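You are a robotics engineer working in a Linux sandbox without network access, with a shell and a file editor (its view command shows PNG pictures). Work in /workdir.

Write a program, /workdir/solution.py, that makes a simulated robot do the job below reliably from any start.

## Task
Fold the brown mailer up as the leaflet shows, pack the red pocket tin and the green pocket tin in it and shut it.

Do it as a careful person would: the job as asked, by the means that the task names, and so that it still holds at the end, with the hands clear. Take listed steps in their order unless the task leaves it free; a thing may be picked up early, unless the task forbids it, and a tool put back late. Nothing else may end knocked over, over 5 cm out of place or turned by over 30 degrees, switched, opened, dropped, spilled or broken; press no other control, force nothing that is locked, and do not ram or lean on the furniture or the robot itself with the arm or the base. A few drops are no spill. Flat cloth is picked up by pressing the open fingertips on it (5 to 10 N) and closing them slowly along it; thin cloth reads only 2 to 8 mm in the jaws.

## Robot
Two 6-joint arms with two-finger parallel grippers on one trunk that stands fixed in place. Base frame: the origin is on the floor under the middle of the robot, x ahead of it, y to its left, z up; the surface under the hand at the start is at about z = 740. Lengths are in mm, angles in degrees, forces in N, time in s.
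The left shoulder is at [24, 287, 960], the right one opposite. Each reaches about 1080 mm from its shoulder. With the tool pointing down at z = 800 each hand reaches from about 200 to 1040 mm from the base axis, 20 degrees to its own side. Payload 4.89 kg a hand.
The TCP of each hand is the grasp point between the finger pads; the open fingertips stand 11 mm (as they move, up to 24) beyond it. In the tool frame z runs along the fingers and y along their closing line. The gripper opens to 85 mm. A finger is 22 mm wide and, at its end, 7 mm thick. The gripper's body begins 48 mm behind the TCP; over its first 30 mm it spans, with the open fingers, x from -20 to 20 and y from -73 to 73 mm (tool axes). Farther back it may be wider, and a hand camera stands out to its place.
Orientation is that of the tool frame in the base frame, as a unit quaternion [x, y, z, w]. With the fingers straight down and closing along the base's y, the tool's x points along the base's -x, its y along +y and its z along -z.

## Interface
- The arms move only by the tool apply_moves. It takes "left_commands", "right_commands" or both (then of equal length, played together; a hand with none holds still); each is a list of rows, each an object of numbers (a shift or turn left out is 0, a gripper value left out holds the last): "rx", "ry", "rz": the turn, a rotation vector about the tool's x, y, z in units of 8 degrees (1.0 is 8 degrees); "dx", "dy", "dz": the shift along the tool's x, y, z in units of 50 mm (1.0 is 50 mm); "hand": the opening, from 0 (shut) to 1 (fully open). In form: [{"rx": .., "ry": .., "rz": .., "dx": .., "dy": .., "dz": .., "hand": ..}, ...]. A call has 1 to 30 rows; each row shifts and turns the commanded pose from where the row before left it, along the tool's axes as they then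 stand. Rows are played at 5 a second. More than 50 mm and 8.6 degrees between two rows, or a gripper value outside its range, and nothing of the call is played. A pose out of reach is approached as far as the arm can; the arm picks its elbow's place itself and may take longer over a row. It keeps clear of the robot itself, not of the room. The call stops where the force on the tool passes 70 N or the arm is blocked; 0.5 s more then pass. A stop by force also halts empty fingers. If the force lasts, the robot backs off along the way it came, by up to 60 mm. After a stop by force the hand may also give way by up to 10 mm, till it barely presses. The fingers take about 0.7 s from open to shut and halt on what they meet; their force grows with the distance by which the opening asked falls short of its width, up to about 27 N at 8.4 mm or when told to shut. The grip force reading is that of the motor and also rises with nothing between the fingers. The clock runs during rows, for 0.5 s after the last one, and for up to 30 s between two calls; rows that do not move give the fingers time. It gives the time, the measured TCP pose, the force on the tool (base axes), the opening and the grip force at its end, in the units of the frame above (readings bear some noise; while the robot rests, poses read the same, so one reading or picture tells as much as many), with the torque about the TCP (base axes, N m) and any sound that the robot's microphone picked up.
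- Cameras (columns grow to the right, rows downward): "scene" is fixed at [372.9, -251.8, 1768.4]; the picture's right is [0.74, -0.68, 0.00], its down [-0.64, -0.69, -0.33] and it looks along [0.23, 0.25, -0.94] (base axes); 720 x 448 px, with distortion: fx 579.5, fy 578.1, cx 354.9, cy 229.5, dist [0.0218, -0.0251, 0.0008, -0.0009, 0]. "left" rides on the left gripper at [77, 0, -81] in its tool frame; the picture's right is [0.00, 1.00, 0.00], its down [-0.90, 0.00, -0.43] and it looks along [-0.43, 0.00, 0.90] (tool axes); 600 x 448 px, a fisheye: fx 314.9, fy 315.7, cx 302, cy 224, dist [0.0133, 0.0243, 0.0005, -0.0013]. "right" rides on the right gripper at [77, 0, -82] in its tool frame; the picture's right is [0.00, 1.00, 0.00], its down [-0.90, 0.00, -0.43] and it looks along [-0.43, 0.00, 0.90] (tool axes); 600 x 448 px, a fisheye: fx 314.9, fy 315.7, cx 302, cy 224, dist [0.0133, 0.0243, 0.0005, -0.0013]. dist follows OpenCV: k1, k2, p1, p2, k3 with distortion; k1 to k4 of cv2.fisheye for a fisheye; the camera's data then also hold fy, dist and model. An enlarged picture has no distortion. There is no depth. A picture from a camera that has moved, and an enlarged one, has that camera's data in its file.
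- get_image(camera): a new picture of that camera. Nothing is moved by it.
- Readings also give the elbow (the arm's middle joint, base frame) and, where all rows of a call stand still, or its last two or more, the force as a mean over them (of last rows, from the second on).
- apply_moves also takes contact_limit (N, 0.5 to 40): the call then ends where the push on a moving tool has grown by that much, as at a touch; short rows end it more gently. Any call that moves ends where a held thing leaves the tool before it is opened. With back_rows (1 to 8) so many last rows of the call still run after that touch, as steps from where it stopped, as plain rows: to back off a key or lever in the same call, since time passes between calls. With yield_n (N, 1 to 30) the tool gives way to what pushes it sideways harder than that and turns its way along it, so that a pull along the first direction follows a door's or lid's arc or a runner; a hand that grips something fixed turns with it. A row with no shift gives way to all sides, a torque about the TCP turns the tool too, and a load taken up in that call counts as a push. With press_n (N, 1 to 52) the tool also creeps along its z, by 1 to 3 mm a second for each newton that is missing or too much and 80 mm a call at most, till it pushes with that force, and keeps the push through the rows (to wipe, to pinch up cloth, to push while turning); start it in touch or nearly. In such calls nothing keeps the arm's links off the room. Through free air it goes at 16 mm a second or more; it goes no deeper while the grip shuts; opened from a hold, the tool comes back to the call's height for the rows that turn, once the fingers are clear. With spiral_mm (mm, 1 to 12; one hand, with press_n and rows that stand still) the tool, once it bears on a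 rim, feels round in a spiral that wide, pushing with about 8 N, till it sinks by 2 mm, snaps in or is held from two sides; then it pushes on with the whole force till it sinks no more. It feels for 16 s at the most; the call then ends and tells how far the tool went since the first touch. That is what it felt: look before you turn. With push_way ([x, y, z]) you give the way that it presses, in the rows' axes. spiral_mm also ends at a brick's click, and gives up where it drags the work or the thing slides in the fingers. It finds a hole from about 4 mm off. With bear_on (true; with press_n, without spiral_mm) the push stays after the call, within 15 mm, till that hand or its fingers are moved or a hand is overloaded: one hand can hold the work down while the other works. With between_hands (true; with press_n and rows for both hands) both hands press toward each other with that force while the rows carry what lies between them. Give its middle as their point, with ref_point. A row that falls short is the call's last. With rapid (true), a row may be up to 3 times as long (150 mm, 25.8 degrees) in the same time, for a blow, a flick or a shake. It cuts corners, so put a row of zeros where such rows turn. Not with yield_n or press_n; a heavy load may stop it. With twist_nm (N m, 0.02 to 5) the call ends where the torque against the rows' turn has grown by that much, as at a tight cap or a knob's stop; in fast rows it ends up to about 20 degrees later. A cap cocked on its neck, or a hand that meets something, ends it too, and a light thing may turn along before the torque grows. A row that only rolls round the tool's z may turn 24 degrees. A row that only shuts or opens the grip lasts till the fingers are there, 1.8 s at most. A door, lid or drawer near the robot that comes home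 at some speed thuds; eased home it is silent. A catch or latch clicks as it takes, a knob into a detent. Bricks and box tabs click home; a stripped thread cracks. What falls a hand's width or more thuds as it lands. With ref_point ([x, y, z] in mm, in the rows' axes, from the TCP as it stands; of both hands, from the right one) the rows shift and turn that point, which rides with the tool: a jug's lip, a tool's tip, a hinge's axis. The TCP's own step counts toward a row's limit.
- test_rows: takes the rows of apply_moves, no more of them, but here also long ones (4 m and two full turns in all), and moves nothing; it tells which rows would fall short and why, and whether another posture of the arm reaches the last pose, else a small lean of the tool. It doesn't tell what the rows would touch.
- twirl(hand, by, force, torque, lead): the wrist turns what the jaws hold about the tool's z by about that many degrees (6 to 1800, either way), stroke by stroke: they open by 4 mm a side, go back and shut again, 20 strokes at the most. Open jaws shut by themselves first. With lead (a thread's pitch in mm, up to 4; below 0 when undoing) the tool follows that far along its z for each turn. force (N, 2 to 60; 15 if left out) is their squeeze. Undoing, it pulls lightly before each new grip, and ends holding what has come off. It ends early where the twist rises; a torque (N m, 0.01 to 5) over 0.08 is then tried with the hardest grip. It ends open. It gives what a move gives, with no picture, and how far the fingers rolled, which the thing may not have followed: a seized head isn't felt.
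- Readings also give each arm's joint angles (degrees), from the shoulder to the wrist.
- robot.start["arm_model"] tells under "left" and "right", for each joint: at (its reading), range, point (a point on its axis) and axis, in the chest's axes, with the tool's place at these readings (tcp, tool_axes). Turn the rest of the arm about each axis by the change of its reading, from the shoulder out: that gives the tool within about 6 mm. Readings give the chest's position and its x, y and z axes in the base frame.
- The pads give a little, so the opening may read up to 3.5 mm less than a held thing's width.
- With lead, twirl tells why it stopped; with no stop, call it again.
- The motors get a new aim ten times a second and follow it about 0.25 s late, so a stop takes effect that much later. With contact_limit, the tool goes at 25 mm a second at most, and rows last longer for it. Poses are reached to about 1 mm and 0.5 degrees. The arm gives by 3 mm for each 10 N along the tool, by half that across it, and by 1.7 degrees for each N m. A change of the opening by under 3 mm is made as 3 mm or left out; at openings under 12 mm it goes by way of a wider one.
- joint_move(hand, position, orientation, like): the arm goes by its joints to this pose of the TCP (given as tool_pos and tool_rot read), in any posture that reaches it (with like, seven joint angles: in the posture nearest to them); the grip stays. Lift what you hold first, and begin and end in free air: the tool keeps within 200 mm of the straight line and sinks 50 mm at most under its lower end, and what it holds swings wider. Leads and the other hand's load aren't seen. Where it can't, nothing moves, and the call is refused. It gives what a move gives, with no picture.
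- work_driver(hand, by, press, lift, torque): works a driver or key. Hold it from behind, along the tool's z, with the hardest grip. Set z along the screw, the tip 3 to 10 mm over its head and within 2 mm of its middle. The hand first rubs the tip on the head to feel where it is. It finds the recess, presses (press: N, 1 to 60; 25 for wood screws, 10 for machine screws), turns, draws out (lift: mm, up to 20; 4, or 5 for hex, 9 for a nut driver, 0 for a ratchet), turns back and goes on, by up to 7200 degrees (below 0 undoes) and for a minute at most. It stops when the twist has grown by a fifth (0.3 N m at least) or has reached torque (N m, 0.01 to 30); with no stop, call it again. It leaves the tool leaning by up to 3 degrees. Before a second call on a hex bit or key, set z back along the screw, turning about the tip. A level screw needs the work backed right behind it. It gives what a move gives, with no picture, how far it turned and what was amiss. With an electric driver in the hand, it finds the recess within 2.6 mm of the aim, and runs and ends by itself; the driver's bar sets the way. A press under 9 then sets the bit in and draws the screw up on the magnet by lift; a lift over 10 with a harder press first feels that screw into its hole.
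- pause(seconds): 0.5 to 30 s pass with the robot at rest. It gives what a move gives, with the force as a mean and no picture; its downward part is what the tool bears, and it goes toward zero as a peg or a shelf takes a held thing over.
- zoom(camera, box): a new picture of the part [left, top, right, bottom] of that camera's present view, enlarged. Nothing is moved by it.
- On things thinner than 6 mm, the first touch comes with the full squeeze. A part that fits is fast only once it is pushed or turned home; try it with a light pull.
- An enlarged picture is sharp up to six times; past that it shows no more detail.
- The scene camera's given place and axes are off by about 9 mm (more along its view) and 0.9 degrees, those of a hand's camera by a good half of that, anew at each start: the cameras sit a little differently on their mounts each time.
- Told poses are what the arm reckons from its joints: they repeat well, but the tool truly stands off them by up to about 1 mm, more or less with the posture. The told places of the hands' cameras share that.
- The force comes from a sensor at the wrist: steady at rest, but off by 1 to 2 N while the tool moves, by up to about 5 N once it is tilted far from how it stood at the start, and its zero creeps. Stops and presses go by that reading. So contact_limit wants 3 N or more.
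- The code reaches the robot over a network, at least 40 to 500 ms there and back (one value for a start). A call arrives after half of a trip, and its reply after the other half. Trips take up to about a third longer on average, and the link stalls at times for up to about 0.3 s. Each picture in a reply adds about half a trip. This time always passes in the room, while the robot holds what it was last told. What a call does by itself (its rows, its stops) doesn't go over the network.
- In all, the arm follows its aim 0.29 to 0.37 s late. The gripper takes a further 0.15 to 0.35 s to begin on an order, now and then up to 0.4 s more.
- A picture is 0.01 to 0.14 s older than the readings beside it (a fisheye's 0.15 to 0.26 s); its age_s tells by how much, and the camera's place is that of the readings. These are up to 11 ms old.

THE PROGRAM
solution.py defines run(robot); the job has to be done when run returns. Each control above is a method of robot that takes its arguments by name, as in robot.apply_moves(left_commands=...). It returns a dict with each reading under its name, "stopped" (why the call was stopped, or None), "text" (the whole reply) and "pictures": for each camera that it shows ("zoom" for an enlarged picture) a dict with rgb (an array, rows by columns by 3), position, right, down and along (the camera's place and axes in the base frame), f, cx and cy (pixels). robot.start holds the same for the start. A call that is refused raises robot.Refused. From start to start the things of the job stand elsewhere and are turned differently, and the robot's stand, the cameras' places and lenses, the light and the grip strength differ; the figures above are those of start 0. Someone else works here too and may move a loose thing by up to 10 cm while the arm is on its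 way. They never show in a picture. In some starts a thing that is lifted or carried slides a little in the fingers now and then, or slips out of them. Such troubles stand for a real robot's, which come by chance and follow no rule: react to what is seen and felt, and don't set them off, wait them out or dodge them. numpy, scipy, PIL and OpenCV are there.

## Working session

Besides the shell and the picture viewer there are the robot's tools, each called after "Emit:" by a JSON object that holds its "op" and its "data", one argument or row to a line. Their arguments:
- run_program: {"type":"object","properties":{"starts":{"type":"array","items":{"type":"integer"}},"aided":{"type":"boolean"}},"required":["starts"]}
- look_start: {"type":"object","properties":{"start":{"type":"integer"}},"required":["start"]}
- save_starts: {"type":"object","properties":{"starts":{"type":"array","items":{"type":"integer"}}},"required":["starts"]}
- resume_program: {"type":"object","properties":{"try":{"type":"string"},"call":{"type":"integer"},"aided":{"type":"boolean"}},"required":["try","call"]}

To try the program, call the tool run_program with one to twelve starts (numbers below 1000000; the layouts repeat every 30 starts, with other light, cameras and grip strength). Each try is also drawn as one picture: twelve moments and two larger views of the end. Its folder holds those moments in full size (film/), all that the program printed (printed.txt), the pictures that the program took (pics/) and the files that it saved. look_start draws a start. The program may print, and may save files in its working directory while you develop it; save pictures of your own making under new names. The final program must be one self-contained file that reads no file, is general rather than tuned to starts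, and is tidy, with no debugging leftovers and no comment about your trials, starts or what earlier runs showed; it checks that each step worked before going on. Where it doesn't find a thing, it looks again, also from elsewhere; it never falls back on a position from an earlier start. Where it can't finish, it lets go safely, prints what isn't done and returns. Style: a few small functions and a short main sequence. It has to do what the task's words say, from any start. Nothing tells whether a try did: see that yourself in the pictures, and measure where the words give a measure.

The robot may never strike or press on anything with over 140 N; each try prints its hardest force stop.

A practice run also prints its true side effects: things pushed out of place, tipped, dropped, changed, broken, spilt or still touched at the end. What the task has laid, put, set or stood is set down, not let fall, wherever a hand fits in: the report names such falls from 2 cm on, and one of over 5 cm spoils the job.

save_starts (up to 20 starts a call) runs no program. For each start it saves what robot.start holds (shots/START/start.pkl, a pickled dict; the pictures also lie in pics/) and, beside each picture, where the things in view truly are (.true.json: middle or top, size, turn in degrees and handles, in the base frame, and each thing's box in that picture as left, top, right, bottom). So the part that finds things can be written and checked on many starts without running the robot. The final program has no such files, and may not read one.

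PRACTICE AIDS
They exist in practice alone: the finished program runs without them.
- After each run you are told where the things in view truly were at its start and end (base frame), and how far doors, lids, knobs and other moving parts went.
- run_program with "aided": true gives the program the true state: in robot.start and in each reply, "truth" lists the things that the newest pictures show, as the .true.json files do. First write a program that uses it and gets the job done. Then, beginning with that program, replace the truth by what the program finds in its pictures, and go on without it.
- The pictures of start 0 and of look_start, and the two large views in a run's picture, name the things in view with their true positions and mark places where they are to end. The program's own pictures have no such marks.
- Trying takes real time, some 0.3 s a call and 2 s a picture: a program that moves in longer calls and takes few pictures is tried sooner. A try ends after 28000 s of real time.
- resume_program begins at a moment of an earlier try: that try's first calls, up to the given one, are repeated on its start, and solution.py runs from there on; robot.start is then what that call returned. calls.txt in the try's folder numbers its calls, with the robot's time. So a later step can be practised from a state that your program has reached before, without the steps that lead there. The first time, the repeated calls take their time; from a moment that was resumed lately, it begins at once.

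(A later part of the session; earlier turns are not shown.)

```bash
cd /workdir; ls dev dev/src; wc -l dev/src/* dev/*.py
```

```text
dev:
b.sh
chk.py
dbg.py
geom.py
l.sh
last.sh
lib.py
mont.py
src
steps1.py

dev/src:
10_base.py
20_model.py
40_paths.py
50_bench.py
  145 dev/src/10_base.py
   71 dev/src/20_model.py
  104 dev/src/40_paths.py
   33 dev/src/50_bench.py
   25 dev/chk.py
   67 dev/dbg.py
   71 dev/geom.py
   70 dev/lib.py
   10 dev/mont.py
  128 dev/steps1.py
  724 total
```

```bash
cd /workdir; cat dev/src/10_base.py dev/src/20_model.py
```

```text
"""Folds a flat roll-end mailer, packs two pocket tins in it and shuts it.

Mailer axes: u to the right, v toward the lid, w up, from the middle of the base panel.
A pose is (position, rotation, opening). Lengths are in mm, angles in degrees.
"""
import re

import cv2
import numpy as np
from scipy.spatial.transform import Rotation

TABLE = 740.0
CARD = 2.8
HAND = {-1: "left", 1: "right"}
SIDES = (1, -1)


class Unfinished(Exception):
    """A step could not be done."""


# ---------------------------------------------------------------- geometry

def vec(*parts):
    return np.array(parts, float)


def unit(v):
    return np.asarray(v, float) / np.linalg.norm(v)


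def sin(degrees):
    return np.sin(np.radians(degrees))


def cos(degrees):
    return np.cos(np.radians(degrees))


def turn(axis, degrees):
    return Rotation.from_rotvec(unit(axis) * np.radians(degrees)).as_matrix()


def wrap(degrees):
    return (degrees + 180) % 360 - 180


def steps(first, last, step):
    return np.linspace(first, last, int(np.ceil(abs(last - first) / step)) + 1)


U, V, W = np.eye(3)


def tool(lean_u=0, lean_v=0, camera=-V):
    """Tool axes, pointing down, with the wrist leaning over by the two angles."""
    z = -unit([np.tan(np.radians(lean_u)), np.tan(np.radians(lean_v)), 1])
    x = unit(camera - z * (camera @ z))
    return np.column_stack([x, np.cross(z, x), z])


def finger_length(opening):
    """How far the fingertips stand beyond the TCP."""
    return np.sqrt(57.5 ** 2 - (opening / 2 - 5.7) ** 2) - 33.0


def tips_at(point, axes, opening=0.0):
    """The pose that has the middle between the fingertips at a point."""
    return point - axes[:, 2] * finger_length(opening), axes, opening


def touching(point, normal, axes):
    """The pose in which the shut fingertips just touch a surface, over a point of it."""
    return tips_at(point + normal * (11 * abs(normal @ axes[:, 0]) + 4.4 * abs(normal @ axes[:, 1])), axes)


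def shifted(pose, by, opening=None):
    return pose[0] + by, pose[1], pose[2] if opening is None else opening


def drawn_back(pose, distance, opening=None):
    return shifted(pose, -distance * pose[1][:, 2], opening)


def swung(pose, pivot, axis, degrees):
    rotation = turn(axis, degrees)
    return pivot + rotation @ (pose[0] - pivot), rotation @ pose[1], pose[2]


# ---------------------------------------------------------------- the arms

class Arms:
    """Plays lists of poses (base frame) on the hands, keyed by side: -1 left, 1 right."""

    def __init__(self, robot):
        self.robot = robot
        self.reading = robot.start
        self.aim = {side: self.pose(side) for side in SIDES}

    def read(self, side, name):
        return np.array(self.reading[f"{HAND[side]}_{name}"], float)

    def pose(self, side):
        axes = Rotation.from_quat(self.read(side, "tool_rot")).as_matrix()
        return self.read(side, "tool_pos"), axes, min(85.0, float(self.read(side, "grip_width")))

    def path(self, side, poses, step):
        """The poses, with as many between them as the limits of a row ask for."""
        path, (place, axes, _) = [], self.aim[side]
        for to_place, to_axes, opening in poses:
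            rotation = Rotation.from_matrix(axes.T @ to_axes).as_rotvec()
            count = int(np.ceil(max(1, np.linalg.norm(to_place - place) / step, np.linalg.norm(rotation) / 0.145)))
            for share in np.arange(1, count + 1) / count:
                path.append((place + share * (to_place - place),
                             axes @ Rotation.from_rotvec(share * rotation).as_matrix(), opening))
            place, axes = to_place, to_axes
        return path

    def row(self, side, pose):
        place, axes, _ = self.aim[side]
        shift = axes.T @ (pose[0] - place) / 50
        rotation = np.degrees(Rotation.from_matrix(axes.T @ pose[1]).as_rotvec()) / 8
        self.aim[side] = pose
        return dict(zip(("dx", "dy", "dz", "rx", "ry", "rz", "hand"), map(float, [*shift, *rotation, pose[2] / 85])))

    def move(self, ways, step=45, **limits):
        """Moves the hands together. Returns why they stopped early, or None."""
        paths = {side: self.path(side, poses, step) for side, poses in ways.items()}
        held = dict(self.aim)
        count, first = max(map(len, paths.values())), 0
        while first < count:
            last = min(count, first + 30)
            rows = {HAND[side] + "_commands": [self.row(side, path[min(i, len(path) - 1)]) for i in range(first, last)]
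                    for side, path in paths.items()}
            self.reading = self.robot.apply_moves(**rows, **limits)
            why = self.reading["stopped"] or next((key for key in self.reading if "out of reach" in key), None)
            if why:
                self.aim = {side: (*self.pose(side)[:2], self.aim[side][2]) for side in SIDES}
                if "left the tool" not in why:
                    return why
                last = first + int(re.search(r"row (\d+)", why).group(1))
                paths = {side: [pose] * count for side, pose in held.items()} | paths
            first = last
        return None


# ---------------------------------------------------------------- the mailer

def mirrored(half):
    return half + [(-u, v) for u, v in half[::-1]]


def blank():
    """Panel: (parent, a point of its crease, the way it extends from there, outline when flat)."""
    ear = [(85, 54.3), (128, 54.3), (132.4, 59), (132.4, 96.8), (107.8, 111.2), (85, 112.8)]
    wing = [(77, 117.3), (85.5, 118.2), (95.2, 122), (103.8, 127.5), (114.5, 137.5), (122.7, 147.4),
            (131, 159.3), (131, 188), (77, 208.2)]
    panels = {
        "base": (None, (0, 0), (0, 0), mirrored([(88.3, -51.5), (88.3, 51.5)])),
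        "front": ("base", (0, -51.5), (0, -1),
                  mirrored([(4, -104.5), (9, -108.5), (11, -114.8), (85, -114.8), (85, -51.5)])),
        "back": ("base", (0, 51.5), (0, 1), mirrored([(85, 51.5), (85, 114.3)])),
        "lid": ("back", (0, 114.3), (0, 1), mirrored([(77.5, 114.3), (77.5, 214)])),
        "tuck": ("lid", (0, 214), (0, 1),
                 mirrored([(72.5, 214), (72.5, 248), (71, 256.8), (65.5, 265), (58, 269.7), (51, 271)])),
    }
    for side in SIDES:
        for name, parent, crease, outline in (
                ("front ear", "front", 85, [(u, -v) for u, v in ear]),
                ("back ear", "back", 85, ear),
                ("wing", "lid", 77, wing),
                ("outer", "base", 88.3, [(88.3, -51.5), (94, -53.3), (151.3, -53.3), (151.3, 53.3), (94, 53.3), (88.3, 51.5)]),
                ("top", ("outer", side), 151.3, [(151.3, -49.2), (158.2, -48.9), (158.2, 48.9), (151.3, 49.2)]),
                ("inner", ("top", side), 158.2, [(158.2, -48.9), (219.4, -46), (219.4, -8), (222.3, -8),
                                                 (222.3, 8), (219.4, 8), (219.4, 46), (158.2, 48.9)])):
            panels[name, side] = (parent, (side * crease, 0), (side, 0), [(side * u, v) for u, v in outline])
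    return {name: (parent, vec(*point, 0), vec(*way, 0), np.array(outline, float))
            for name, (parent, point, way, outline) in panels.items()}


PANELS = blank()


class Mailer:
    """Where the mailer lies and how far each of its creases is folded."""

    def __init__(self, x, y, yaw, folds=None):
        self.x, self.y, self.yaw = x, y, yaw
        self.folds = {name: 0.0 for name in PANELS if name != "base"} | (folds or {})

    @property
    def axes(self):
        return turn(W, self.yaw)

    @property
    def origin(self):
        return vec(self.x, self.y, TABLE + CARD / 2)

    def placed(self, pose):
        """A pose in the mailer's axes, told in the base frame."""
        return self.origin + self.axes @ pose[0], self.axes @ pose[1], pose[2]

    def frames(self, folds=None):
        """For each panel, the rotation and shift that take its flat outline to where it stands."""
        folds, frames = self.folds | (folds or {}), {"base": (np.eye(3), np.zeros(3))}
        for name, (parent, point, way, _) in PANELS.items():
            if parent:
                (axes, shift), fold = frames[parent], turn(np.cross(way, W), folds[name])
                frames[name] = axes @ fold, shift + axes @ (point - fold @ point)
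        return frames

    def outside(self, name, u, v, folds=None):
        """A point of a panel's outer face (given as on the flat blank) and the face's normal."""
        axes, shift = self.frames(folds)[name]
        return shift + axes @ vec(u, v, -CARD / 2), -axes[:, 2]
```

```bash
cd /workdir; cat dev/src/40_paths.py dev/src/50_bench.py dev/dbg.py dev/b.sh dev/l.sh dev/last.sh
```

```text
# ---------------------------------------------------------------- paths, in the mailer's axes

# Points on the edges of the shut fingers, in the tool's axes, from the middle of their tips.
FINGERS = np.array([(x * wide, y * thick, -up) for x in (1, -1) for y in (1, 0, -1)
                    for wide, thick, low in ((11, 4.4, 0), (11, 7, 3.5), (7.5, 12, 6.3))
                    for up in np.arange(low, 42)])


def against(mailer, name, u, v, folds, axes, fingers=FINGERS):
    """The pose in which the shut fingers touch a panel's outer face, their tips over the point (u, v)."""
    frame, shift = mailer.frames(folds)[name]
    points, outline = vec(u, v, 0) + fingers @ axes.T @ frame, PANELS[name][3]
    over = np.all((points[:, :2] >= outline.min(0)) & (points[:, :2] <= outline.max(0)), axis=1)
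    return tips_at(shift + frame @ vec(u, v, -CARD / 2 - points[over, 2].max()), axes)


def pressing(u, v, axes, depth=10):
    """Holds the card down: the arm gives like a spring, so the depth sets the force."""
    return tips_at(vec(u, v, CARD / 2 - depth - (FINGERS @ axes[2]).min()), axes)


def pinch_pose(mailer, side, opening=0.0):
    """Takes the front wall from above, near one end."""
    pose = tips_at(vec(side * 42, -51.5, 36), tool(side * 25, 0, side * U))
    return shifted(swung(pose, vec(0, -51.5, 0), U, 90 - mailer.folds["front"]), 0, opening)


def front_wall_path(mailer, first, last):
    """The right hand takes the front wall's edge on its flank, then pushes it over with the tips."""
    return [against(mailer, "front", 25, np.interp(fold, (0, 60, 120), (-118, -105, -97)), {"front": fold}, tool(0, -30))
            for fold in steps(first, last, 7)]


def back_wall_path(mailer, first, last):
    """The right hand swings the lid up by the tuck flap, then slides down to push on the back wall itself."""
    def on(name, u, v, fold):
        axes = tool(np.interp(fold, (60, 120), (60, 35)), np.interp(fold, (70, 120), (0, 22)), W)
        return against(mailer, name, u, v, {"back": fold, "lid": min(5, fold / 3)}, axes)

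    path = [on("tuck", 60, 234, fold) for fold in steps(first, min(last, 122), 5)]
    if last > 122:
        path += [on("lid", u, v, 122) for u, v in zip(np.linspace(50, 15, 5), np.linspace(205, 122, 5))]
        path += [on("back", 10, 100, fold) for fold in steps(122, last, 6)]
    return path


def ear_path(mailer, name, first, last):
    end = -1 if name[0] == "front ear" else 1
    axes = tool(name[1] * 55, -8)
    return [against(mailer, name, name[1] * 121, end * 76, {name: fold}, axes) for fold in steps(first, last, 12)]


def side_raise_path(mailer, side, first):
    """Takes the side flap's end on the fingers' back and stands it up against the walls."""
    return [against(mailer, ("inner", side), side * 200, -12,
                    {("outer", side): fold, ("top", side): fold / 12, ("inner", side): fold / 12},
                    tool(side * np.interp(fold, (30, 90), (45, 15)), -8))
            for fold in steps(first, 90, 7)]


def gripping(mailer, name, u, v, way, camera, folds=None):
    """The pose that pinches a panel, the tips at (u, v) and the fingers along a way (as on the flat blank)."""
    frame, shift = mailer.frames(folds)[name]
    z = frame @ unit([*way, 0])
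    x = np.cross(frame[:, 2], z)
    x *= np.sign(x @ camera)
    return tips_at(shift + frame @ vec(u, v, 0), np.column_stack([x, np.cross(z, x), z]))


def fold_over_path(mailer, name, u, v, axes, depth, gap, folds=None):
    """One finger swings a flap over its crease at (u, v); the other comes down behind and the jaws close to a gap."""
    parent, _, way, _ = PANELS[name]
    frame, shift = mailer.frames(folds)[parent]
    crease, out, inward, reach, opening = shift + frame @ vec(u, v, 0), frame @ way, frame[:, 2], 41, 47
    pad = [(reach * cos(fold), reach * sin(fold) - 13 * cos(fold), opening) for fold in steps(-6, 90, 12)]
    pad += [(-down, reach, opening) for down in steps(0, depth, 9)[1:]]
    pad += [(-depth, width - 2.5, width) for width in steps(reach + 2, max(gap, 13), 5)]
    path = [tips_at(crease + out * along + inward * (across - width / 2), axes, width) for along, across, width in pad]
    return path + [shifted(path[-1], -inward * (path[-1][2] - max(gap, 6)) / 3, gap)]


def wall_top_pose(side, v, lean, depth):
    """The shut fingertips on the top of a side wall."""
    return shifted(touching(vec(side * 85, v, 64.4), W, tool(side * lean, -8)), -depth * W)


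def tin_pose(middle, heading, opening):
    """Takes a tin by its rim; the hand leans toward the heading, to keep clear of the open lid."""
    axes = tool(0, 0, heading)
    return tips_at(middle - 2 * W, turn(axes[:, 1], -12) @ axes, opening)


def lid_path(mailer, first, last):
    return [against(mailer, "lid", 10, 196, {"lid": fold}, tool(np.interp(fold, (0, 60), (55, 25)), np.interp(fold, (0, 60), (25, 0)), U))
            for fold in steps(first, last, 8)]


def roof_pose(mailer, lid, tuck):
    """The open fingertips astride the tuck crease: one on the lid, one on the flap."""
    folds = {"lid": lid, "tuck": tuck}
    on_lid, on_tuck = mailer.outside("lid", 0, 184, folds)[0], mailer.outside("tuck", 0, 250, folds)[0]
    across = unit(on_tuck - on_lid)
    return tips_at((on_lid + on_tuck) / 2, np.column_stack([U, across, np.cross(U, across)]), np.linalg.norm(on_tuck - on_lid))

# ---------------------------------------------------------------- the bench

class Bench:
    """The two hands at work on the mailer. Poses are in the mailer's axes."""

    def __init__(self, robot):
        self.robot = robot
        self.arms = Arms(robot)
        self.mailer = None

    def move(self, ways, **limits):
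        placed = {side: [self.mailer.placed(pose) for pose in poses] for side, poses in ways.items()}
        return self.arms.move(placed, **limits)

    def aim(self, side):
        place, axes, opening = self.arms.aim[side]
        return self.mailer.axes.T @ (place - self.mailer.origin), self.mailer.axes.T @ axes, opening

    def over(self, side, poses):
        """The way to the first of the poses, over the top of the mailer, and on through them."""
        top = max((shift + PANELS[name][3] @ axes[:, :2].T)[:, 2].max()
                  for name, (axes, shift) in self.mailer.frames().items())
        ends = self.aim(side), poses[0]
        height = max(top + 60, *(pose[0][2] for pose in ends))
        return [shifted(pose, W * (height - pose[0][2])) for pose in ends] + list(poses)

    def go(self, ways):
        return self.move({side: self.over(side, poses) for side, poses in ways.items()})

    def park(self, *sides):
        self.go({side: [tips_at(vec(side * 300, 0, 200), tool(), 0)] for side in sides})


# ================= development layer
import builtins, pickle
np.set_printoptions(precision=1, suppress=True, linewidth=200)
_states = {}
_log = open('log.txt', 'w')
def print(*a):
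    builtins.print(*a, file=_log); _log.flush()
def _key(n):
    n = n.replace('brown mailer ', ''); s = {'left': -1, 'right': 1}.get(n.split()[0])
    if s: n = n.split(' ', 1)[1]
    n = {'front wall': 'front', 'back wall': 'back', 'wall top': 'top', 'outer wall': 'outer', 'inner wall': 'inner', 'lid wing': 'wing', 'tuck flap': 'tuck'}.get(n, n)
    return (n, s) if s else n
def _nm(k): return k if isinstance(k, str) else ''.join(w[0] for w in k[0].split()).upper() + 'lr'[k[1] > 0] if ' ' in k[0] else k[0][:3] + 'LR'[k[1] > 0]
class Spy:
    def __init__(s, robot):
        s._r = robot; s.start = robot.start; s.Refused = robot.Refused; s.truth = {}; s.n = 0; s.t = 0; s.note(robot.start)
    def note(s, r):
        s.t = r.get('time_s', s.t)
        for t in r.get('truth') or []:
            s.truth[_key(t['name'])] = dict(t, at=s.n)
    def __getattr__(s, name):
        f = getattr(s._r, name)
        def call(*a, **k):
            r = f(*a, **k); s.n += 1; s.note(r)
            b = s.__dict__.get('bench')
            if b:
                _states[s.n] = dict(n=s.n, aim=dict(b.arms.aim), truth=dict(s.truth), **({'mailer': (b.mailer.x, b.mailer.y, b.mailer.yaw, dict(b.mailer.folds))} if b.mailer else {}))
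                pickle.dump(_states, open('states.pkl', 'wb'))
            if name in ('apply_moves', 'joint_move'):
                if r['stopped']: print('  #%d STOP' % s.n, r['stopped'][:160])
                odd = {k: v for k, v in r.items() if k not in ('stopped', 'text', 'time_s', 'truth', 'pictures', 'stops so far', 'chest position', 'chest axes') and not any(k.endswith(e) for e in ('tool_pos', 'tool_rot', 'contact_force', 'moment', 'grip_width', 'grip_force', 'joint angles', 'elbow', 'z of', 'mean force', 'mean moment'))}
                if odd: print('  #%d' % s.n, str(odd)[:300])
            return r
        return call
    def mailer(s):
        t = s.truth['brown mailer']
        return Mailer(t['centre'][0], t['centre'][1], t['yaw'], {k: v['now'] for k, v in s.truth.items() if 'now' in v})
def tell(b, tag=''):
    s = b.robot; t = s.truth.get('brown mailer'); out = ''
    if t: out = '%s yaw %s tilt %s ' % (t['centre'], t['yaw'], t['tilt']) + ' '.join('%s%s=%.0f' % (_nm(k), '' if v['at'] == s.n else '?', v['now']) for k, v in s.truth.items() if 'now' in v and abs(v['now']) > 1.5)
    F = ' '.join('%s F%s e%.0f w%.0f' % ('LR'[h > 0], b.mailer.axes.T @ b.arms.read(h, 'contact_force'), np.linalg.norm(b.arms.pose(h)[0] - b.arms.aim[h][0]), b.arms.pose(h)[2]) for h in (-1, 1))
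    print('#%d t%.0f' % (s.n, s.t), tag, '|', out.replace('.0', ''), '|', F)
def shot(b, cam='scene', r=190, at=(0, 20, 60)):
    if cam != 'scene': return b.robot.get_image(camera=cam)
    if not hasattr(b, '_sc'):
        b._sc = (b.robot.start.get('pictures') or {}).get('scene') or b.robot.get_image(camera='scene')['pictures']['scene']
    c = b._sc; d = b.mailer.origin + b.mailer.axes @ vec(*at) - c['position']; z = d @ c['along']
    x, y, h = c['cx'] + c['f'] * (d @ c['right']) / z, c['cy'] + c['f'] * (d @ c['down']) / z, c['f'] * r / z
    return b.robot.zoom(camera='scene', box=[int(max(0, x - 1.3 * h)), int(max(0, y - h)), int(min(719, x + 1.3 * h)), int(min(447, y + h))])
def aided_look(b, tag='look', pic=True):
    if pic: shot(b)
    b.mailer = b.robot.mailer(); tell(b, tag)
def trace(b, ways, every=3, tag='', **kw):
    n = max(map(len, ways.values()))
    for i in range(0, n, every):
        b.move({s: p[i:i + every] or p[-1:] for s, p in ways.items()}, **kw); tell(b, '%s%d' % (tag, min(n, i + every)))
def begin(robot):
    b = Bench(Spy(robot)); b.robot.bench = b
    if STATE:
        st = pickle.loads(STATE); b.arms.aim = st['aim']; b.robot.n = st['n']; b.robot.truth = st['truth'] | b.robot.truth
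        for k, v in st.get('more', {}).items(): setattr(b, k, v)
        if 'mailer' in st and not b.robot.truth: b.mailer = Mailer(*st['mailer']); return b
    if not b.robot.truth: b.robot.get_image(camera='scene')
    b.mailer = b.robot.mailer(); tell(b, 'begin'); return b
def sync(b, *sides):
    for s in sides: b.arms.aim[s] = (*b.arms.pose(s)[:2], b.arms.aim[s][2])
#!/bin/bash
# usage: b.sh [run call] < tail
cd /workdir; { cat dev/src/*.py; python3 - "$@" <<'P'
import sys,pickle,glob
a=sys.argv[1:]
if not a: print('STATE = None')
else:
    d=glob.glob('runs/%03d_*'%int(a[0]))[0]; f=glob.glob(d+'/**/states.pkl',recursive=True)
    st=pickle.load(open(f[0],'rb'))[int(a[1])]
    print('STATE = %r'%pickle.dumps(st))
P
cat dev/dbg.py -; } > solution.py; python3 -m py_compile solution.py
#!/bin/bash
cd /workdir; d=$(ls -d runs/* | tail -1); echo $d; cat $d/log.txt | sed -E -e 's/(win[RL]|FEl|BEl)\??=[-0-9]+ //g' -e 's/ tilt 0//' | cut -c1-200
#!/bin/bash
cd /workdir; d=$(ls -d runs/* | tail -1); echo $d; date +%T; cat $d/log.txt; n=$(ls $d/pics/*.png 2>/dev/null | grep -v '/000_' | tail -${3:-9}); [ -n "$n" ] && python3 dev/mont.py ${1:-3} ${2:-0.7} $n
```

```bash
cd /workdir; cat dev/steps1.py; cat dev/geom.py dev/chk.py tmp/c1.py; cat dev/mont.py
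```

```text
def s_front(b, peak=160):
    m = b.mailer
    P = front_wall_path(m, -3, peak)
    b.go({-1: [pressing(-45, 22, tool(-15, 10))], 1: [shifted(P[0], vec(0, -30, -5))]})
    b.move({1: P[:6]}); tell(b, 'front 30'); b.move({1: P[6:-3]}); tell(b, 'front'); b.move({1: P[-3:]}); tell(b, 'peak')
    back = front_wall_path(m, peak, 66)
    b.move({1: back + [shifted(back[-1], vec(0, -20, 20))]}); tell(b, 'rest')
    b.park(1, -1); aided_look(b, pic=False)
def s_back1(b, dv=60):
    m = b.mailer; g = pinch_pose(m, -1)
    b.go({-1: [drawn_back(g, 50, 30), shifted(g, 0, 30), g]})
    g = shifted(g, vec(0, dv, 1)); b.move({-1: [g]}, step=20); aided_look(b, 'moved', False); m = b.mailer
    g = b.aim(-1)
    P = back_wall_path(m, 7.5, 85)
    b.move({-1: [swung(g, vec(-131, 0, 0), V, -14)], 1: b.over(1, [shifted(P[0], 40 * U)])})
    b.move({1: [P[0]]}, step=20); tell(b, 'under')
    b.move({-1: [g]}); tell(b, 'down')
    b.move({-1: [shifted(g, 0, 30), drawn_back(g, 50, 30)]}); shot(b); tell(b, 'free')
    b.go({-1: [pressing(-40, 20, tool(-15, -15))]}); tell(b, 'held')
    trace(b, {1: P}, 6, 'lift')
    back = back_wall_path(m, 25, 85)[::-1]
    b.move({1: back + [shifted(back[-1], 70 * U)]}); tell(b, 'rest')
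    b.park(1, -1); aided_look(b)
def s_back2(b, peak=160):
    m = b.mailer; P = back_wall_path(m, m.folds['back'] - 8, peak)
    b.go({-1: [pressing(-150, 20, tool(-25, 0, -U))], 1: [shifted(P[0], 40 * U)]}); tell(b, 'held')
    trace(b, {1: P}, 5, 'back'); shot(b)
    back = back_wall_path(m, 60, peak)[::-1]
    b.move({1: back + [shifted(back[-1], 70 * U)]}); tell(b, 'rest')
    b.park(1, -1); aided_look(b)
def s_ears(b, side, peak=150):
    m = b.mailer
    b.go({-side: [pressing(-side * 15, -10, tool(-side * 15, -8))]})
    for name in (('front ear', side), ('back ear', side)):
        P = ear_path(m, name, -15, peak)
        b.go({side: [shifted(P[0], side * 40 * U)] + P[:8]}); tell(b, 'ear')
        b.move({side: P[8:]}); tell(b, 'peak')
        back = ear_path(m, name, peak, 75)
        b.move({side: back + [drawn_back(back[-1], 80)]}); tell(b, 'rest')
    b.park(1, -1); aided_look(b)
def s_side(b, side):
    m = b.mailer; g = pinch_pose(m, -side)
    b.go({-side: [drawn_back(g, 50, 30), shifted(g, 0, 30), g]})
    g = swung(g, vec(0, -51.5, 0), U, m.folds['front'] - 89); b.move({-side: [g]}); aided_look(b, 'pinched', False); m = b.mailer
    g = b.aim(-side)
    P = side_raise_path(m, side, 15)
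    b.move({-side: [swung(g, vec(-side * 88, 0, 0), V, -side * 9)], side: b.over(side, [shifted(P[0], side * 40 * U)])})
    b.move({side: [P[0]]}, step=20); tell(b, 'under')
    b.move({-side: [shifted(g, -3 * W)]}); tell(b, 'down')
    trace(b, {side: P}, 4, 'raise'); shot(b)
    P = side_roll_path(m, side)
    trace(b, {side: P}, 4, 'roll'); shot(b)
    b.move({side: [shifted(P[-1], 0, 40), drawn_back(P[-1], 70, 40)]}); tell(b, 'off')
    b.move({-side: [shifted(g, 0, 30), drawn_back(g, 50, 30)]})
    b.park(1, -1); aided_look(b)
def s_side(b, side, nudge=True):
    m = b.mailer; g = pinch_pose(m, -side)
    b.go({-side: [drawn_back(g, 50, 30), shifted(g, 0, 30), g]})
    g = swung(g, vec(0, -51.5, 0), U, m.folds['front'] - 90); b.move({-side: [g]}); aided_look(b, 'pinched', False); m = b.mailer
    g = b.aim(-side)
    if nudge:
        P = back_wall_path(m, 55, 95)
        b.go({1: [shifted(P[0], 40 * U)] + P}); tell(b, 'nudged')
        b.move({1: P[::-1] + [shifted(P[0], 90 * U)]}); aided_look(b, 'rest', False); m = b.mailer
    P = side_raise_path(m, side, 15)
    b.move({-side: [swung(g, vec(-side * 88, 0, 0), V, -side * 9)], side: b.over(side, [shifted(P[0], side * 40 * U)])})
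    b.move({side: [P[0]]}, step=20)
    b.move({-side: [shifted(g, -3 * W)]})
    b.move({side: P}); tell(b, 'raised')
    P = side_roll_path(m, side)
    b.move({side: P[:8]}); tell(b, 'roll'); trace(b, {side: P[8:]}, 4, 'roll'); 
    trace(b, {side: [shifted(P[-1], -k * W) for k in (3, 6, 9, 12, 15)]}, 1, 'push'); shot(b)
    b.move({side: [shifted(P[-1], -10 * W, 40), drawn_back(P[-1], 70, 40)]}); tell(b, 'off')
    b.move({-side: [shifted(g, 0, 30), drawn_back(g, 50, 30)]})
    b.park(1, -1); aided_look(b)
def known(b, **f):
    for k, v in f.items(): b.robot.truth.setdefault(k, dict(now=v, at=-1))
    b.mailer = b.robot.mailer()
def s_raise(b, side):
    m = b.mailer; g = pinch_pose(m, -side)
    b.go({-side: [drawn_back(g, 50, 30), shifted(g, 0, 30), g]})
    g = swung(g, vec(0, -51.5, 0), U, m.folds['front'] - 90); b.move({-side: [g]}); aided_look(b, 'pinched', False); m = b.mailer
    g = b.aim(-side)
    P = side_raise_path(m, side, 15)
    b.move({-side: [swung(g, vec(-side * 88, 0, 0), V, -side * 9)], side: b.over(side, [shifted(P[0], side * 40 * U)])})
    b.move({side: [P[0]]}, step=20)
    b.move({-side: [shifted(g, -3 * W)]})
    b.move({side: P}); tell(b, 'raised')
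    P = side_raise_path(m, side, 35)
    b.move({side: P[::-1]})
    b.move({-side: [shifted(g, 0, 30), drawn_back(g, 50, 30)]}); aided_look(b, pic=False)
def s_gather(b, side):
    G = gather_path(side)
    b.go({side: [shifted(G[0], 15 * W), G[0]]}); tell(b, 'landed')
    trace(b, {side: G[1:]}, 3, 'gather'); shot(b)
def s_roll(b, side):
    m = b.mailer
    b.move({side: side_raise_path(m, side, 35)}); tell(b, 'raised')
    P = side_roll_path(m, side)
    trace(b, {side: P}, 3, 'roll')
    trace(b, {side: [shifted(P[-1], -k * W) for k in (3, 6, 9, 12)]}, 1, 'push'); shot(b)
    b.move({side: [shifted(P[-1], -10 * W, 40), drawn_back(P[-1], 70, 40)]}); tell(b, 'off')
def roll2(m, side, lean=-8):
    axes, opening = tool(0, lean), 46
    inner_finger = FINGERS[side * (FINGERS @ axes[0]) <= 0]
    path = [against(m, ("inner", side), side * np.interp(fold, (15, 90), (202, 197)), -10,
                    {("outer", side): 90, ("top", side): fold / 2, ("inner", side): fold / 2}, axes, inner_finger)
            for fold in steps(15, 90, 12)]
    tips = [pose[0] + axes[:, 2] * finger_length(0) for pose in path] + [vec(side * 46, -10, w) for w in steps(60, 28, 8)]
    path = [tips_at(point + U * side * opening / 2, axes, opening) for point in tips]
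    return path + [tips_at(vec(side * min(85, 91 - gap / 2), -10, 28), axes, gap) for gap in [*steps(opening, 14, 3.3), 0]]
def s_nudge(b, side):
    m = b.mailer; ax = tool(0, -12); way = []
    for wall, end in (('back', 1), ('front', -1)):
        ear = (wall + ' ear', side)
        def at(fold):
            R, t = m.frames({wall: fold, ear: 90})[ear]
            return tips_at(t + R @ vec(side * 117, end * 72, 0) + 4 * V, ax)
        a, z = at(m.folds[wall]), at(98)
        way += [shifted(a, 0, 44), a, at(82), z, at(90), shifted(at(90), 0, 44)]
    b.go({side: [drawn_back(way[0], 50)] + way[:4]}); tell(b, 'back in')
    b.move({side: way[4:10]}); tell(b, 'front in')
    b.move({side: way[10:]}); tell(b, 'rest')
def s_both(b, side):
    g = tips_at(vec(side * 85, 6, 19), tool(0, -28))
    b.move({side: [shifted(g, 0, 44), g]}); tell(b, 'both')
    g = shifted(g, -12 * W); b.move({side: [g]}, step=6); tell(b, 'down')
    return g
"""clearance checker + painter (box frame: u,v,w with w=0 at card mid-plane)"""
import numpy as np, cv2
from scipy.spatial import cKDTree
def _box(c, h, ang=0, step=3.0):
    g = [np.linspace(-a, a, max(2, int(2 * a / step) + 1)) for a in h]
    P = np.stack(np.meshgrid(*g, indexing='ij'), -1).reshape(-1, 3)
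    P = P[(np.abs(np.abs(P) - h) < 1e-6).any(1)]
    ca, sa = np.cos(ang), np.sin(ang)
    return P @ np.array([[1, 0, 0], [0, ca, sa], [0, -sa, ca]]) + c
def _link(a, b, hx, hw, step=3.0):
    a, b = np.array(a), np.array(b); d = b - a
    return _box(np.array([0, *(a + b) / 2]), np.array([hx, np.linalg.norm(d) / 2 + hw * .6, hw]), np.arctan2(d[1], d[0]), step)
_cache = {}
def gripper(w):
    w = round(float(w), 1)
    if w in _cache: return _cache[w]
    J = np.array([7.5 + w / 2, -77.5 + np.sqrt(57.5 ** 2 - (w / 2 - 5.7) ** 2)]); tz = J[1] + 44.5
    K = J + [18, -6.5]; D = np.array([30.6, -83.5]); d = np.linalg.norm(K - D); e = (K - D) / d
    a = (31.7 ** 2 - 47.7 ** 2 + d * d) / (2 * d); hh = np.sqrt(max(0, 31.7 ** 2 - a * a))
    E = D + a * e + hh * np.array([e[1], -e[0]])
    A = np.array
    pad = np.vstack([_box(A([0, w / 2 + 2.2, tz - 18.75]), A([11, 2.2, 18.75]), 0, 1.5), _box(A([0, w / 2 + 3.5, tz - 20.5]), A([11, 3.5, 17]), 0, 2)])
    fol = np.vstack([_box(A([0, w / 2 + 6, (tz - 6.3 + J[1] - 6) / 2]), A([7.5, 6, (tz - 6.3 - J[1] + 6) / 2]), 0, 2), _link(J, K, 7.5, 6)])
    lk = np.vstack([_link(K, E, 13.5, 6), _link(D, E, 13.5, 7), _link([13.2, -77.5], J, 19.5, 6)])
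    m = A([1, -1, 1]); parts = {'padP': pad, 'padN': pad * m, 'fol': np.vstack([fol, fol * m]), 'link': np.vstack([lk, lk * m])}
    th = np.linspace(0, 2 * np.pi, 48, endpoint=False)
    cyl = lambda r, z0, z1: np.vstack([np.c_[r * np.cos(th), r * np.sin(th), 0 * th + z] for z in np.arange(z0, z1 + 1, 5)])
    parts['body'] = np.vstack([_box(A([0, 0, -86]), A([28, 40, 14]), 0, 4), cyl(42, -200, -100), cyl(58, -320, -205)])
    parts['cam'] = np.vstack([_box(A([85, 0, -95]), A([20, 18, 20]), 0, 4), _box(A([55, 0, -115]), A([22, 8, 12]), 0, 4)])
    parts['blk'] = _box(A([-42, 0, -102]), A([12, 16, 23]), 0, 4)
    _cache[w] = parts; return parts
def poly_dist(P, poly):
    a = poly; b = np.roll(poly, -1, 0); d = b - a
    t = np.clip(((P[:, None] - a) * d).sum(2) / (d * d).sum(1), 0, 1)
    dist = np.linalg.norm(P[:, None] - a - t[..., None] * d, axis=2).min(1)
    c = ((a[:, 1] > P[:, None, 1]) != (b[:, 1] > P[:, None, 1])) & (P[:, None, 0] < d[:, 0] * (P[:, None, 1] - a[:, 1]) / (d[:, 1] + 1e-12) + a[:, 0])
    return np.where(c.sum(1) % 2 == 1, 0, dist)
def clear(pose, panels, near=10, skip=()):
    """pose=(p,R,w) in box frame; panels: name->(R,t,poly). returns {(part,panel):dist}"""
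    p, R, w = pose; out = {}
    for pn, P in gripper(w).items():
        W = P @ R.T + p
        if W[:, 2].min() + 1.4 < near: out[pn, 'table'] = W[:, 2].min() + 1.4
        for n, (Q, t, poly) in panels.items():
            L = (W - t) @ Q; k = (np.abs(L[:, 2]) < near + 1.4) & (L[:, :2] > poly.min(0) - near).all(1) & (L[:, :2] < poly.max(0) + near).all(1)
            if k.any():
                L = L[k]; e = poly_dist(L[:, :2], poly); z = np.abs(L[:, 2]) - 1.4
                dd = np.where(e > 0, np.hypot(e, np.maximum(z, 0)), z).min()
                if dd < near: out[pn, n] = dd
    return {k: v for k, v in out.items() if k[1] not in skip}
def between(a, b):
    W = [np.vstack(list(gripper(w).values())) @ R.T + p for p, R, w in (a, b)]
    return cKDTree(W[0]).query(W[1][::2])[0].min()
def fmt(c): return ' '.join('%s/%s:%.1f' % (*k, v) for k, v in sorted(c.items(), key=lambda x: x[1]))
def draw(poses, panels, az=200, el=30, size=420, scale=0.9, centre=(0, 30, 70)):
    az, el = np.radians([az, el]); f = -np.array([np.sin(az) * np.cos(el), np.cos(az) * np.cos(el), np.sin(el)])
    r = np.cross(f, [0, 0, 1.0]); r /= np.linalg.norm(r); dn = np.cross(f, r); V = np.array([r, dn, f])
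    pts, col = [], []
    for n, (Q, t, poly) in panels.items():
        g = np.stack(np.meshgrid(*[np.arange(poly[:, i].min(), poly[:, i].max(), .8) for i in (0, 1)]), -1).reshape(-1, 2)
        g = g[poly_dist(g, poly) == 0]; sh = .55 + .45 * abs(Q[:, 2] @ np.array([.3, -.5, .8]))
        pts.append(np.c_[g, 0 * g[:, 0]] @ Q.T + t); col.append(np.tile(np.array([110, 160, 210]) * sh, (len(g), 1)))
        e = np.vstack([np.linspace(a, b, int(np.linalg.norm(a - b) * 2) + 2) for a, b in zip(poly, np.roll(poly, -1, 0))])
        pts.append(np.c_[e, 0 * e[:, 0]] @ Q.T + t - f * 2); col.append(np.tile([20, 40, 60], (len(e), 1)))
    for i, (p, R, w) in enumerate(poses):
        for pn, P in gripper(w).items():
            pts.append(P @ R.T + p); col.append(np.tile([(200, 60, 0), (0, 0, 200)][i % 2] if pn[:3] != 'cam' else (0, 140, 0), (len(P), 1)))
    P = (np.vstack(pts) - centre) @ V.T; C = np.vstack(col); o = np.argsort(-P[:, 2])
    xy = (P[o, :2] * scale + size / 2).astype(int); k = ((xy >= 0) & (xy < size)).all(1)
    im = np.full((size, size, 3), 245, np.uint8); im[xy[k, 1], xy[k, 0]] = C[o][k]
    return im
import sys,glob,numpy as np,cv2
sys.path.insert(0,'/workdir/dev')
import geom
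for f in sorted(glob.glob('/workdir/dev/src/*.py')): exec(compile(open(f).read(),f,'exec'))
np.set_printoptions(precision=1,suppress=True,linewidth=200)
def pan(m,folds=None):
    return {n:(R,t,PANELS[n][3]) for n,(R,t) in m.frames(folds).items()}
def nm(c): return {(a,b if isinstance(b,str) else b[0]+'LR'[b[1]>0]):v for (a,b),v in c.items()}
def rep(tag,pose,m,folds=None,other=None,near=8):
    print(tag,geom.fmt(nm(geom.clear(pose,pan(m,folds),near))),'' if other is None else '| hands %.0f'%geom.between(pose,other))
def pics(ims,cols=4):
    while len(ims)%cols: ims.append(ims[0]*0+255)
    cv2.imwrite('/workdir/tmp/m.png',np.vstack([np.hstack(ims[i:i+cols]) for i in range(0,len(ims),cols)]))
def sweep(tag,poses,m,folds,other=None,near=8):
    best={};hb=1e9
    for i,(p,F) in enumerate(zip(poses,folds)):
        for k,v in nm(geom.clear(p,pan(m,F),near)).items():
            k=(k[0].replace('padP','pad').replace('padN','pad'),k[1])
            if v<best.get(k,(99,))[0]: best[k]=(v,i)
        if other is not None:
            hb=min(hb,geom.between(p,other))
            for k,v in nm(geom.clear(other,pan(m,F),near)).items():
                k=('H'+k[0][:3],k[1])
                if v<best.get(k,(99,))[0] and k[1] not in('base','table'): best[k]=(v,i)
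    print(tag,'n=%d'%len(poses),' '.join('%s/%s:%.1f@%d'%(*k,*v) for k,v in sorted(best.items(),key=lambda x:x[1])),'' if other is None else '| hands %.0f'%hb)
exec(open('/workdir/dev/chk.py').read())
F={'front':89,'back':89,'lid':1}
for s in SIDES: F.update({('front ear',s):90,('back ear',s):90,('outer',s):90,('top',s):86,('inner',s):94})
m=Mailer(0,0,0,F)
def ang(P,H,out,inw):
    r=[]
    for p in P:
        t=p[0]+p[1][:,2]*finger_length(p[2])+inw*p[2]/2-H
        a=np.degrees(np.arctan2(t@inw+13*max(0,t@out)/41,t@out)); r.append(max(0,a)-2)
    return r
hold=wall_top_pose(-1,-10,55,0)
P=fold_over_path(m,'tuck',0,214,tool(15,0,U),28,38); A=ang(P,vec(0,51.5,163),W,-V); print(np.array(A))
sweep('tuck',P,m,[{'tuck':a} for a in A],hold)
m.folds['tuck']=65
P=fold_over_path(m,('wing',1),77,174,tool(70,0,W),30,0); A=ang(P,vec(77,51.5,123),U,-V); print(np.array(A))
sweep('wing',P,m,[{('wing',1):a} for a in A],hold)
m.folds.update({('wing',1):93,('wing',-1):93})
P=lid_path(m,-5,80); sweep('lid',P,m,[{'lid':a} for a in steps(-5,80,8)],hold)
K=[(40,65),(43,80),(46,95),(50,112),(56,113),(62,110)]
P=[roof_pose(m,*k) for k in K]; sweep('roof',P,m,[{'lid':a,'tuck':t} for a,t in K],hold)
for p in P: print(p[0],p[1][:,2],p[2])
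m.folds.update({('wing',1):5,('wing',-1):5,'tuck':0})
for s in SIDES:
  for h in(20,30,40):
    for v in(-4,4):
      p=tin_pose(vec(s*32,v,10.4),vec(s*sin(h),-cos(h),0),62); rep(str((s,h,v)),p,m)
      c=vec(-s*32,v,0); G=np.vstack(list(geom.gripper(62).values()))@p[1].T+p[0]; G=G[G[:,2]<21]; print('   tin gap',np.hypot(*(G[:,:2]-c[:2]).T).min()-27, p[1][:,2])
import sys,glob
from PIL import Image
def mont(files,cols,out,scale=1):
    ims=[Image.open(f).convert('RGB') for f in files]
    w=int(max(i.width for i in ims)*scale);h=int(max(i.height for i in ims)*scale)
    W=Image.new('RGB',(w*cols,h*((len(ims)+cols-1)//cols)))
    for k,i in enumerate(ims): W.paste(i.resize((int(i.width*scale),int(i.height*scale)),Image.LANCZOS),(w*(k%cols),h*(k//cols)))
    W.save(out)
if __name__=='__main__':
    mont(sys.argv[3:],int(sys.argv[1]),'/workdir/tmp/m.png',float(sys.argv[2]))
```

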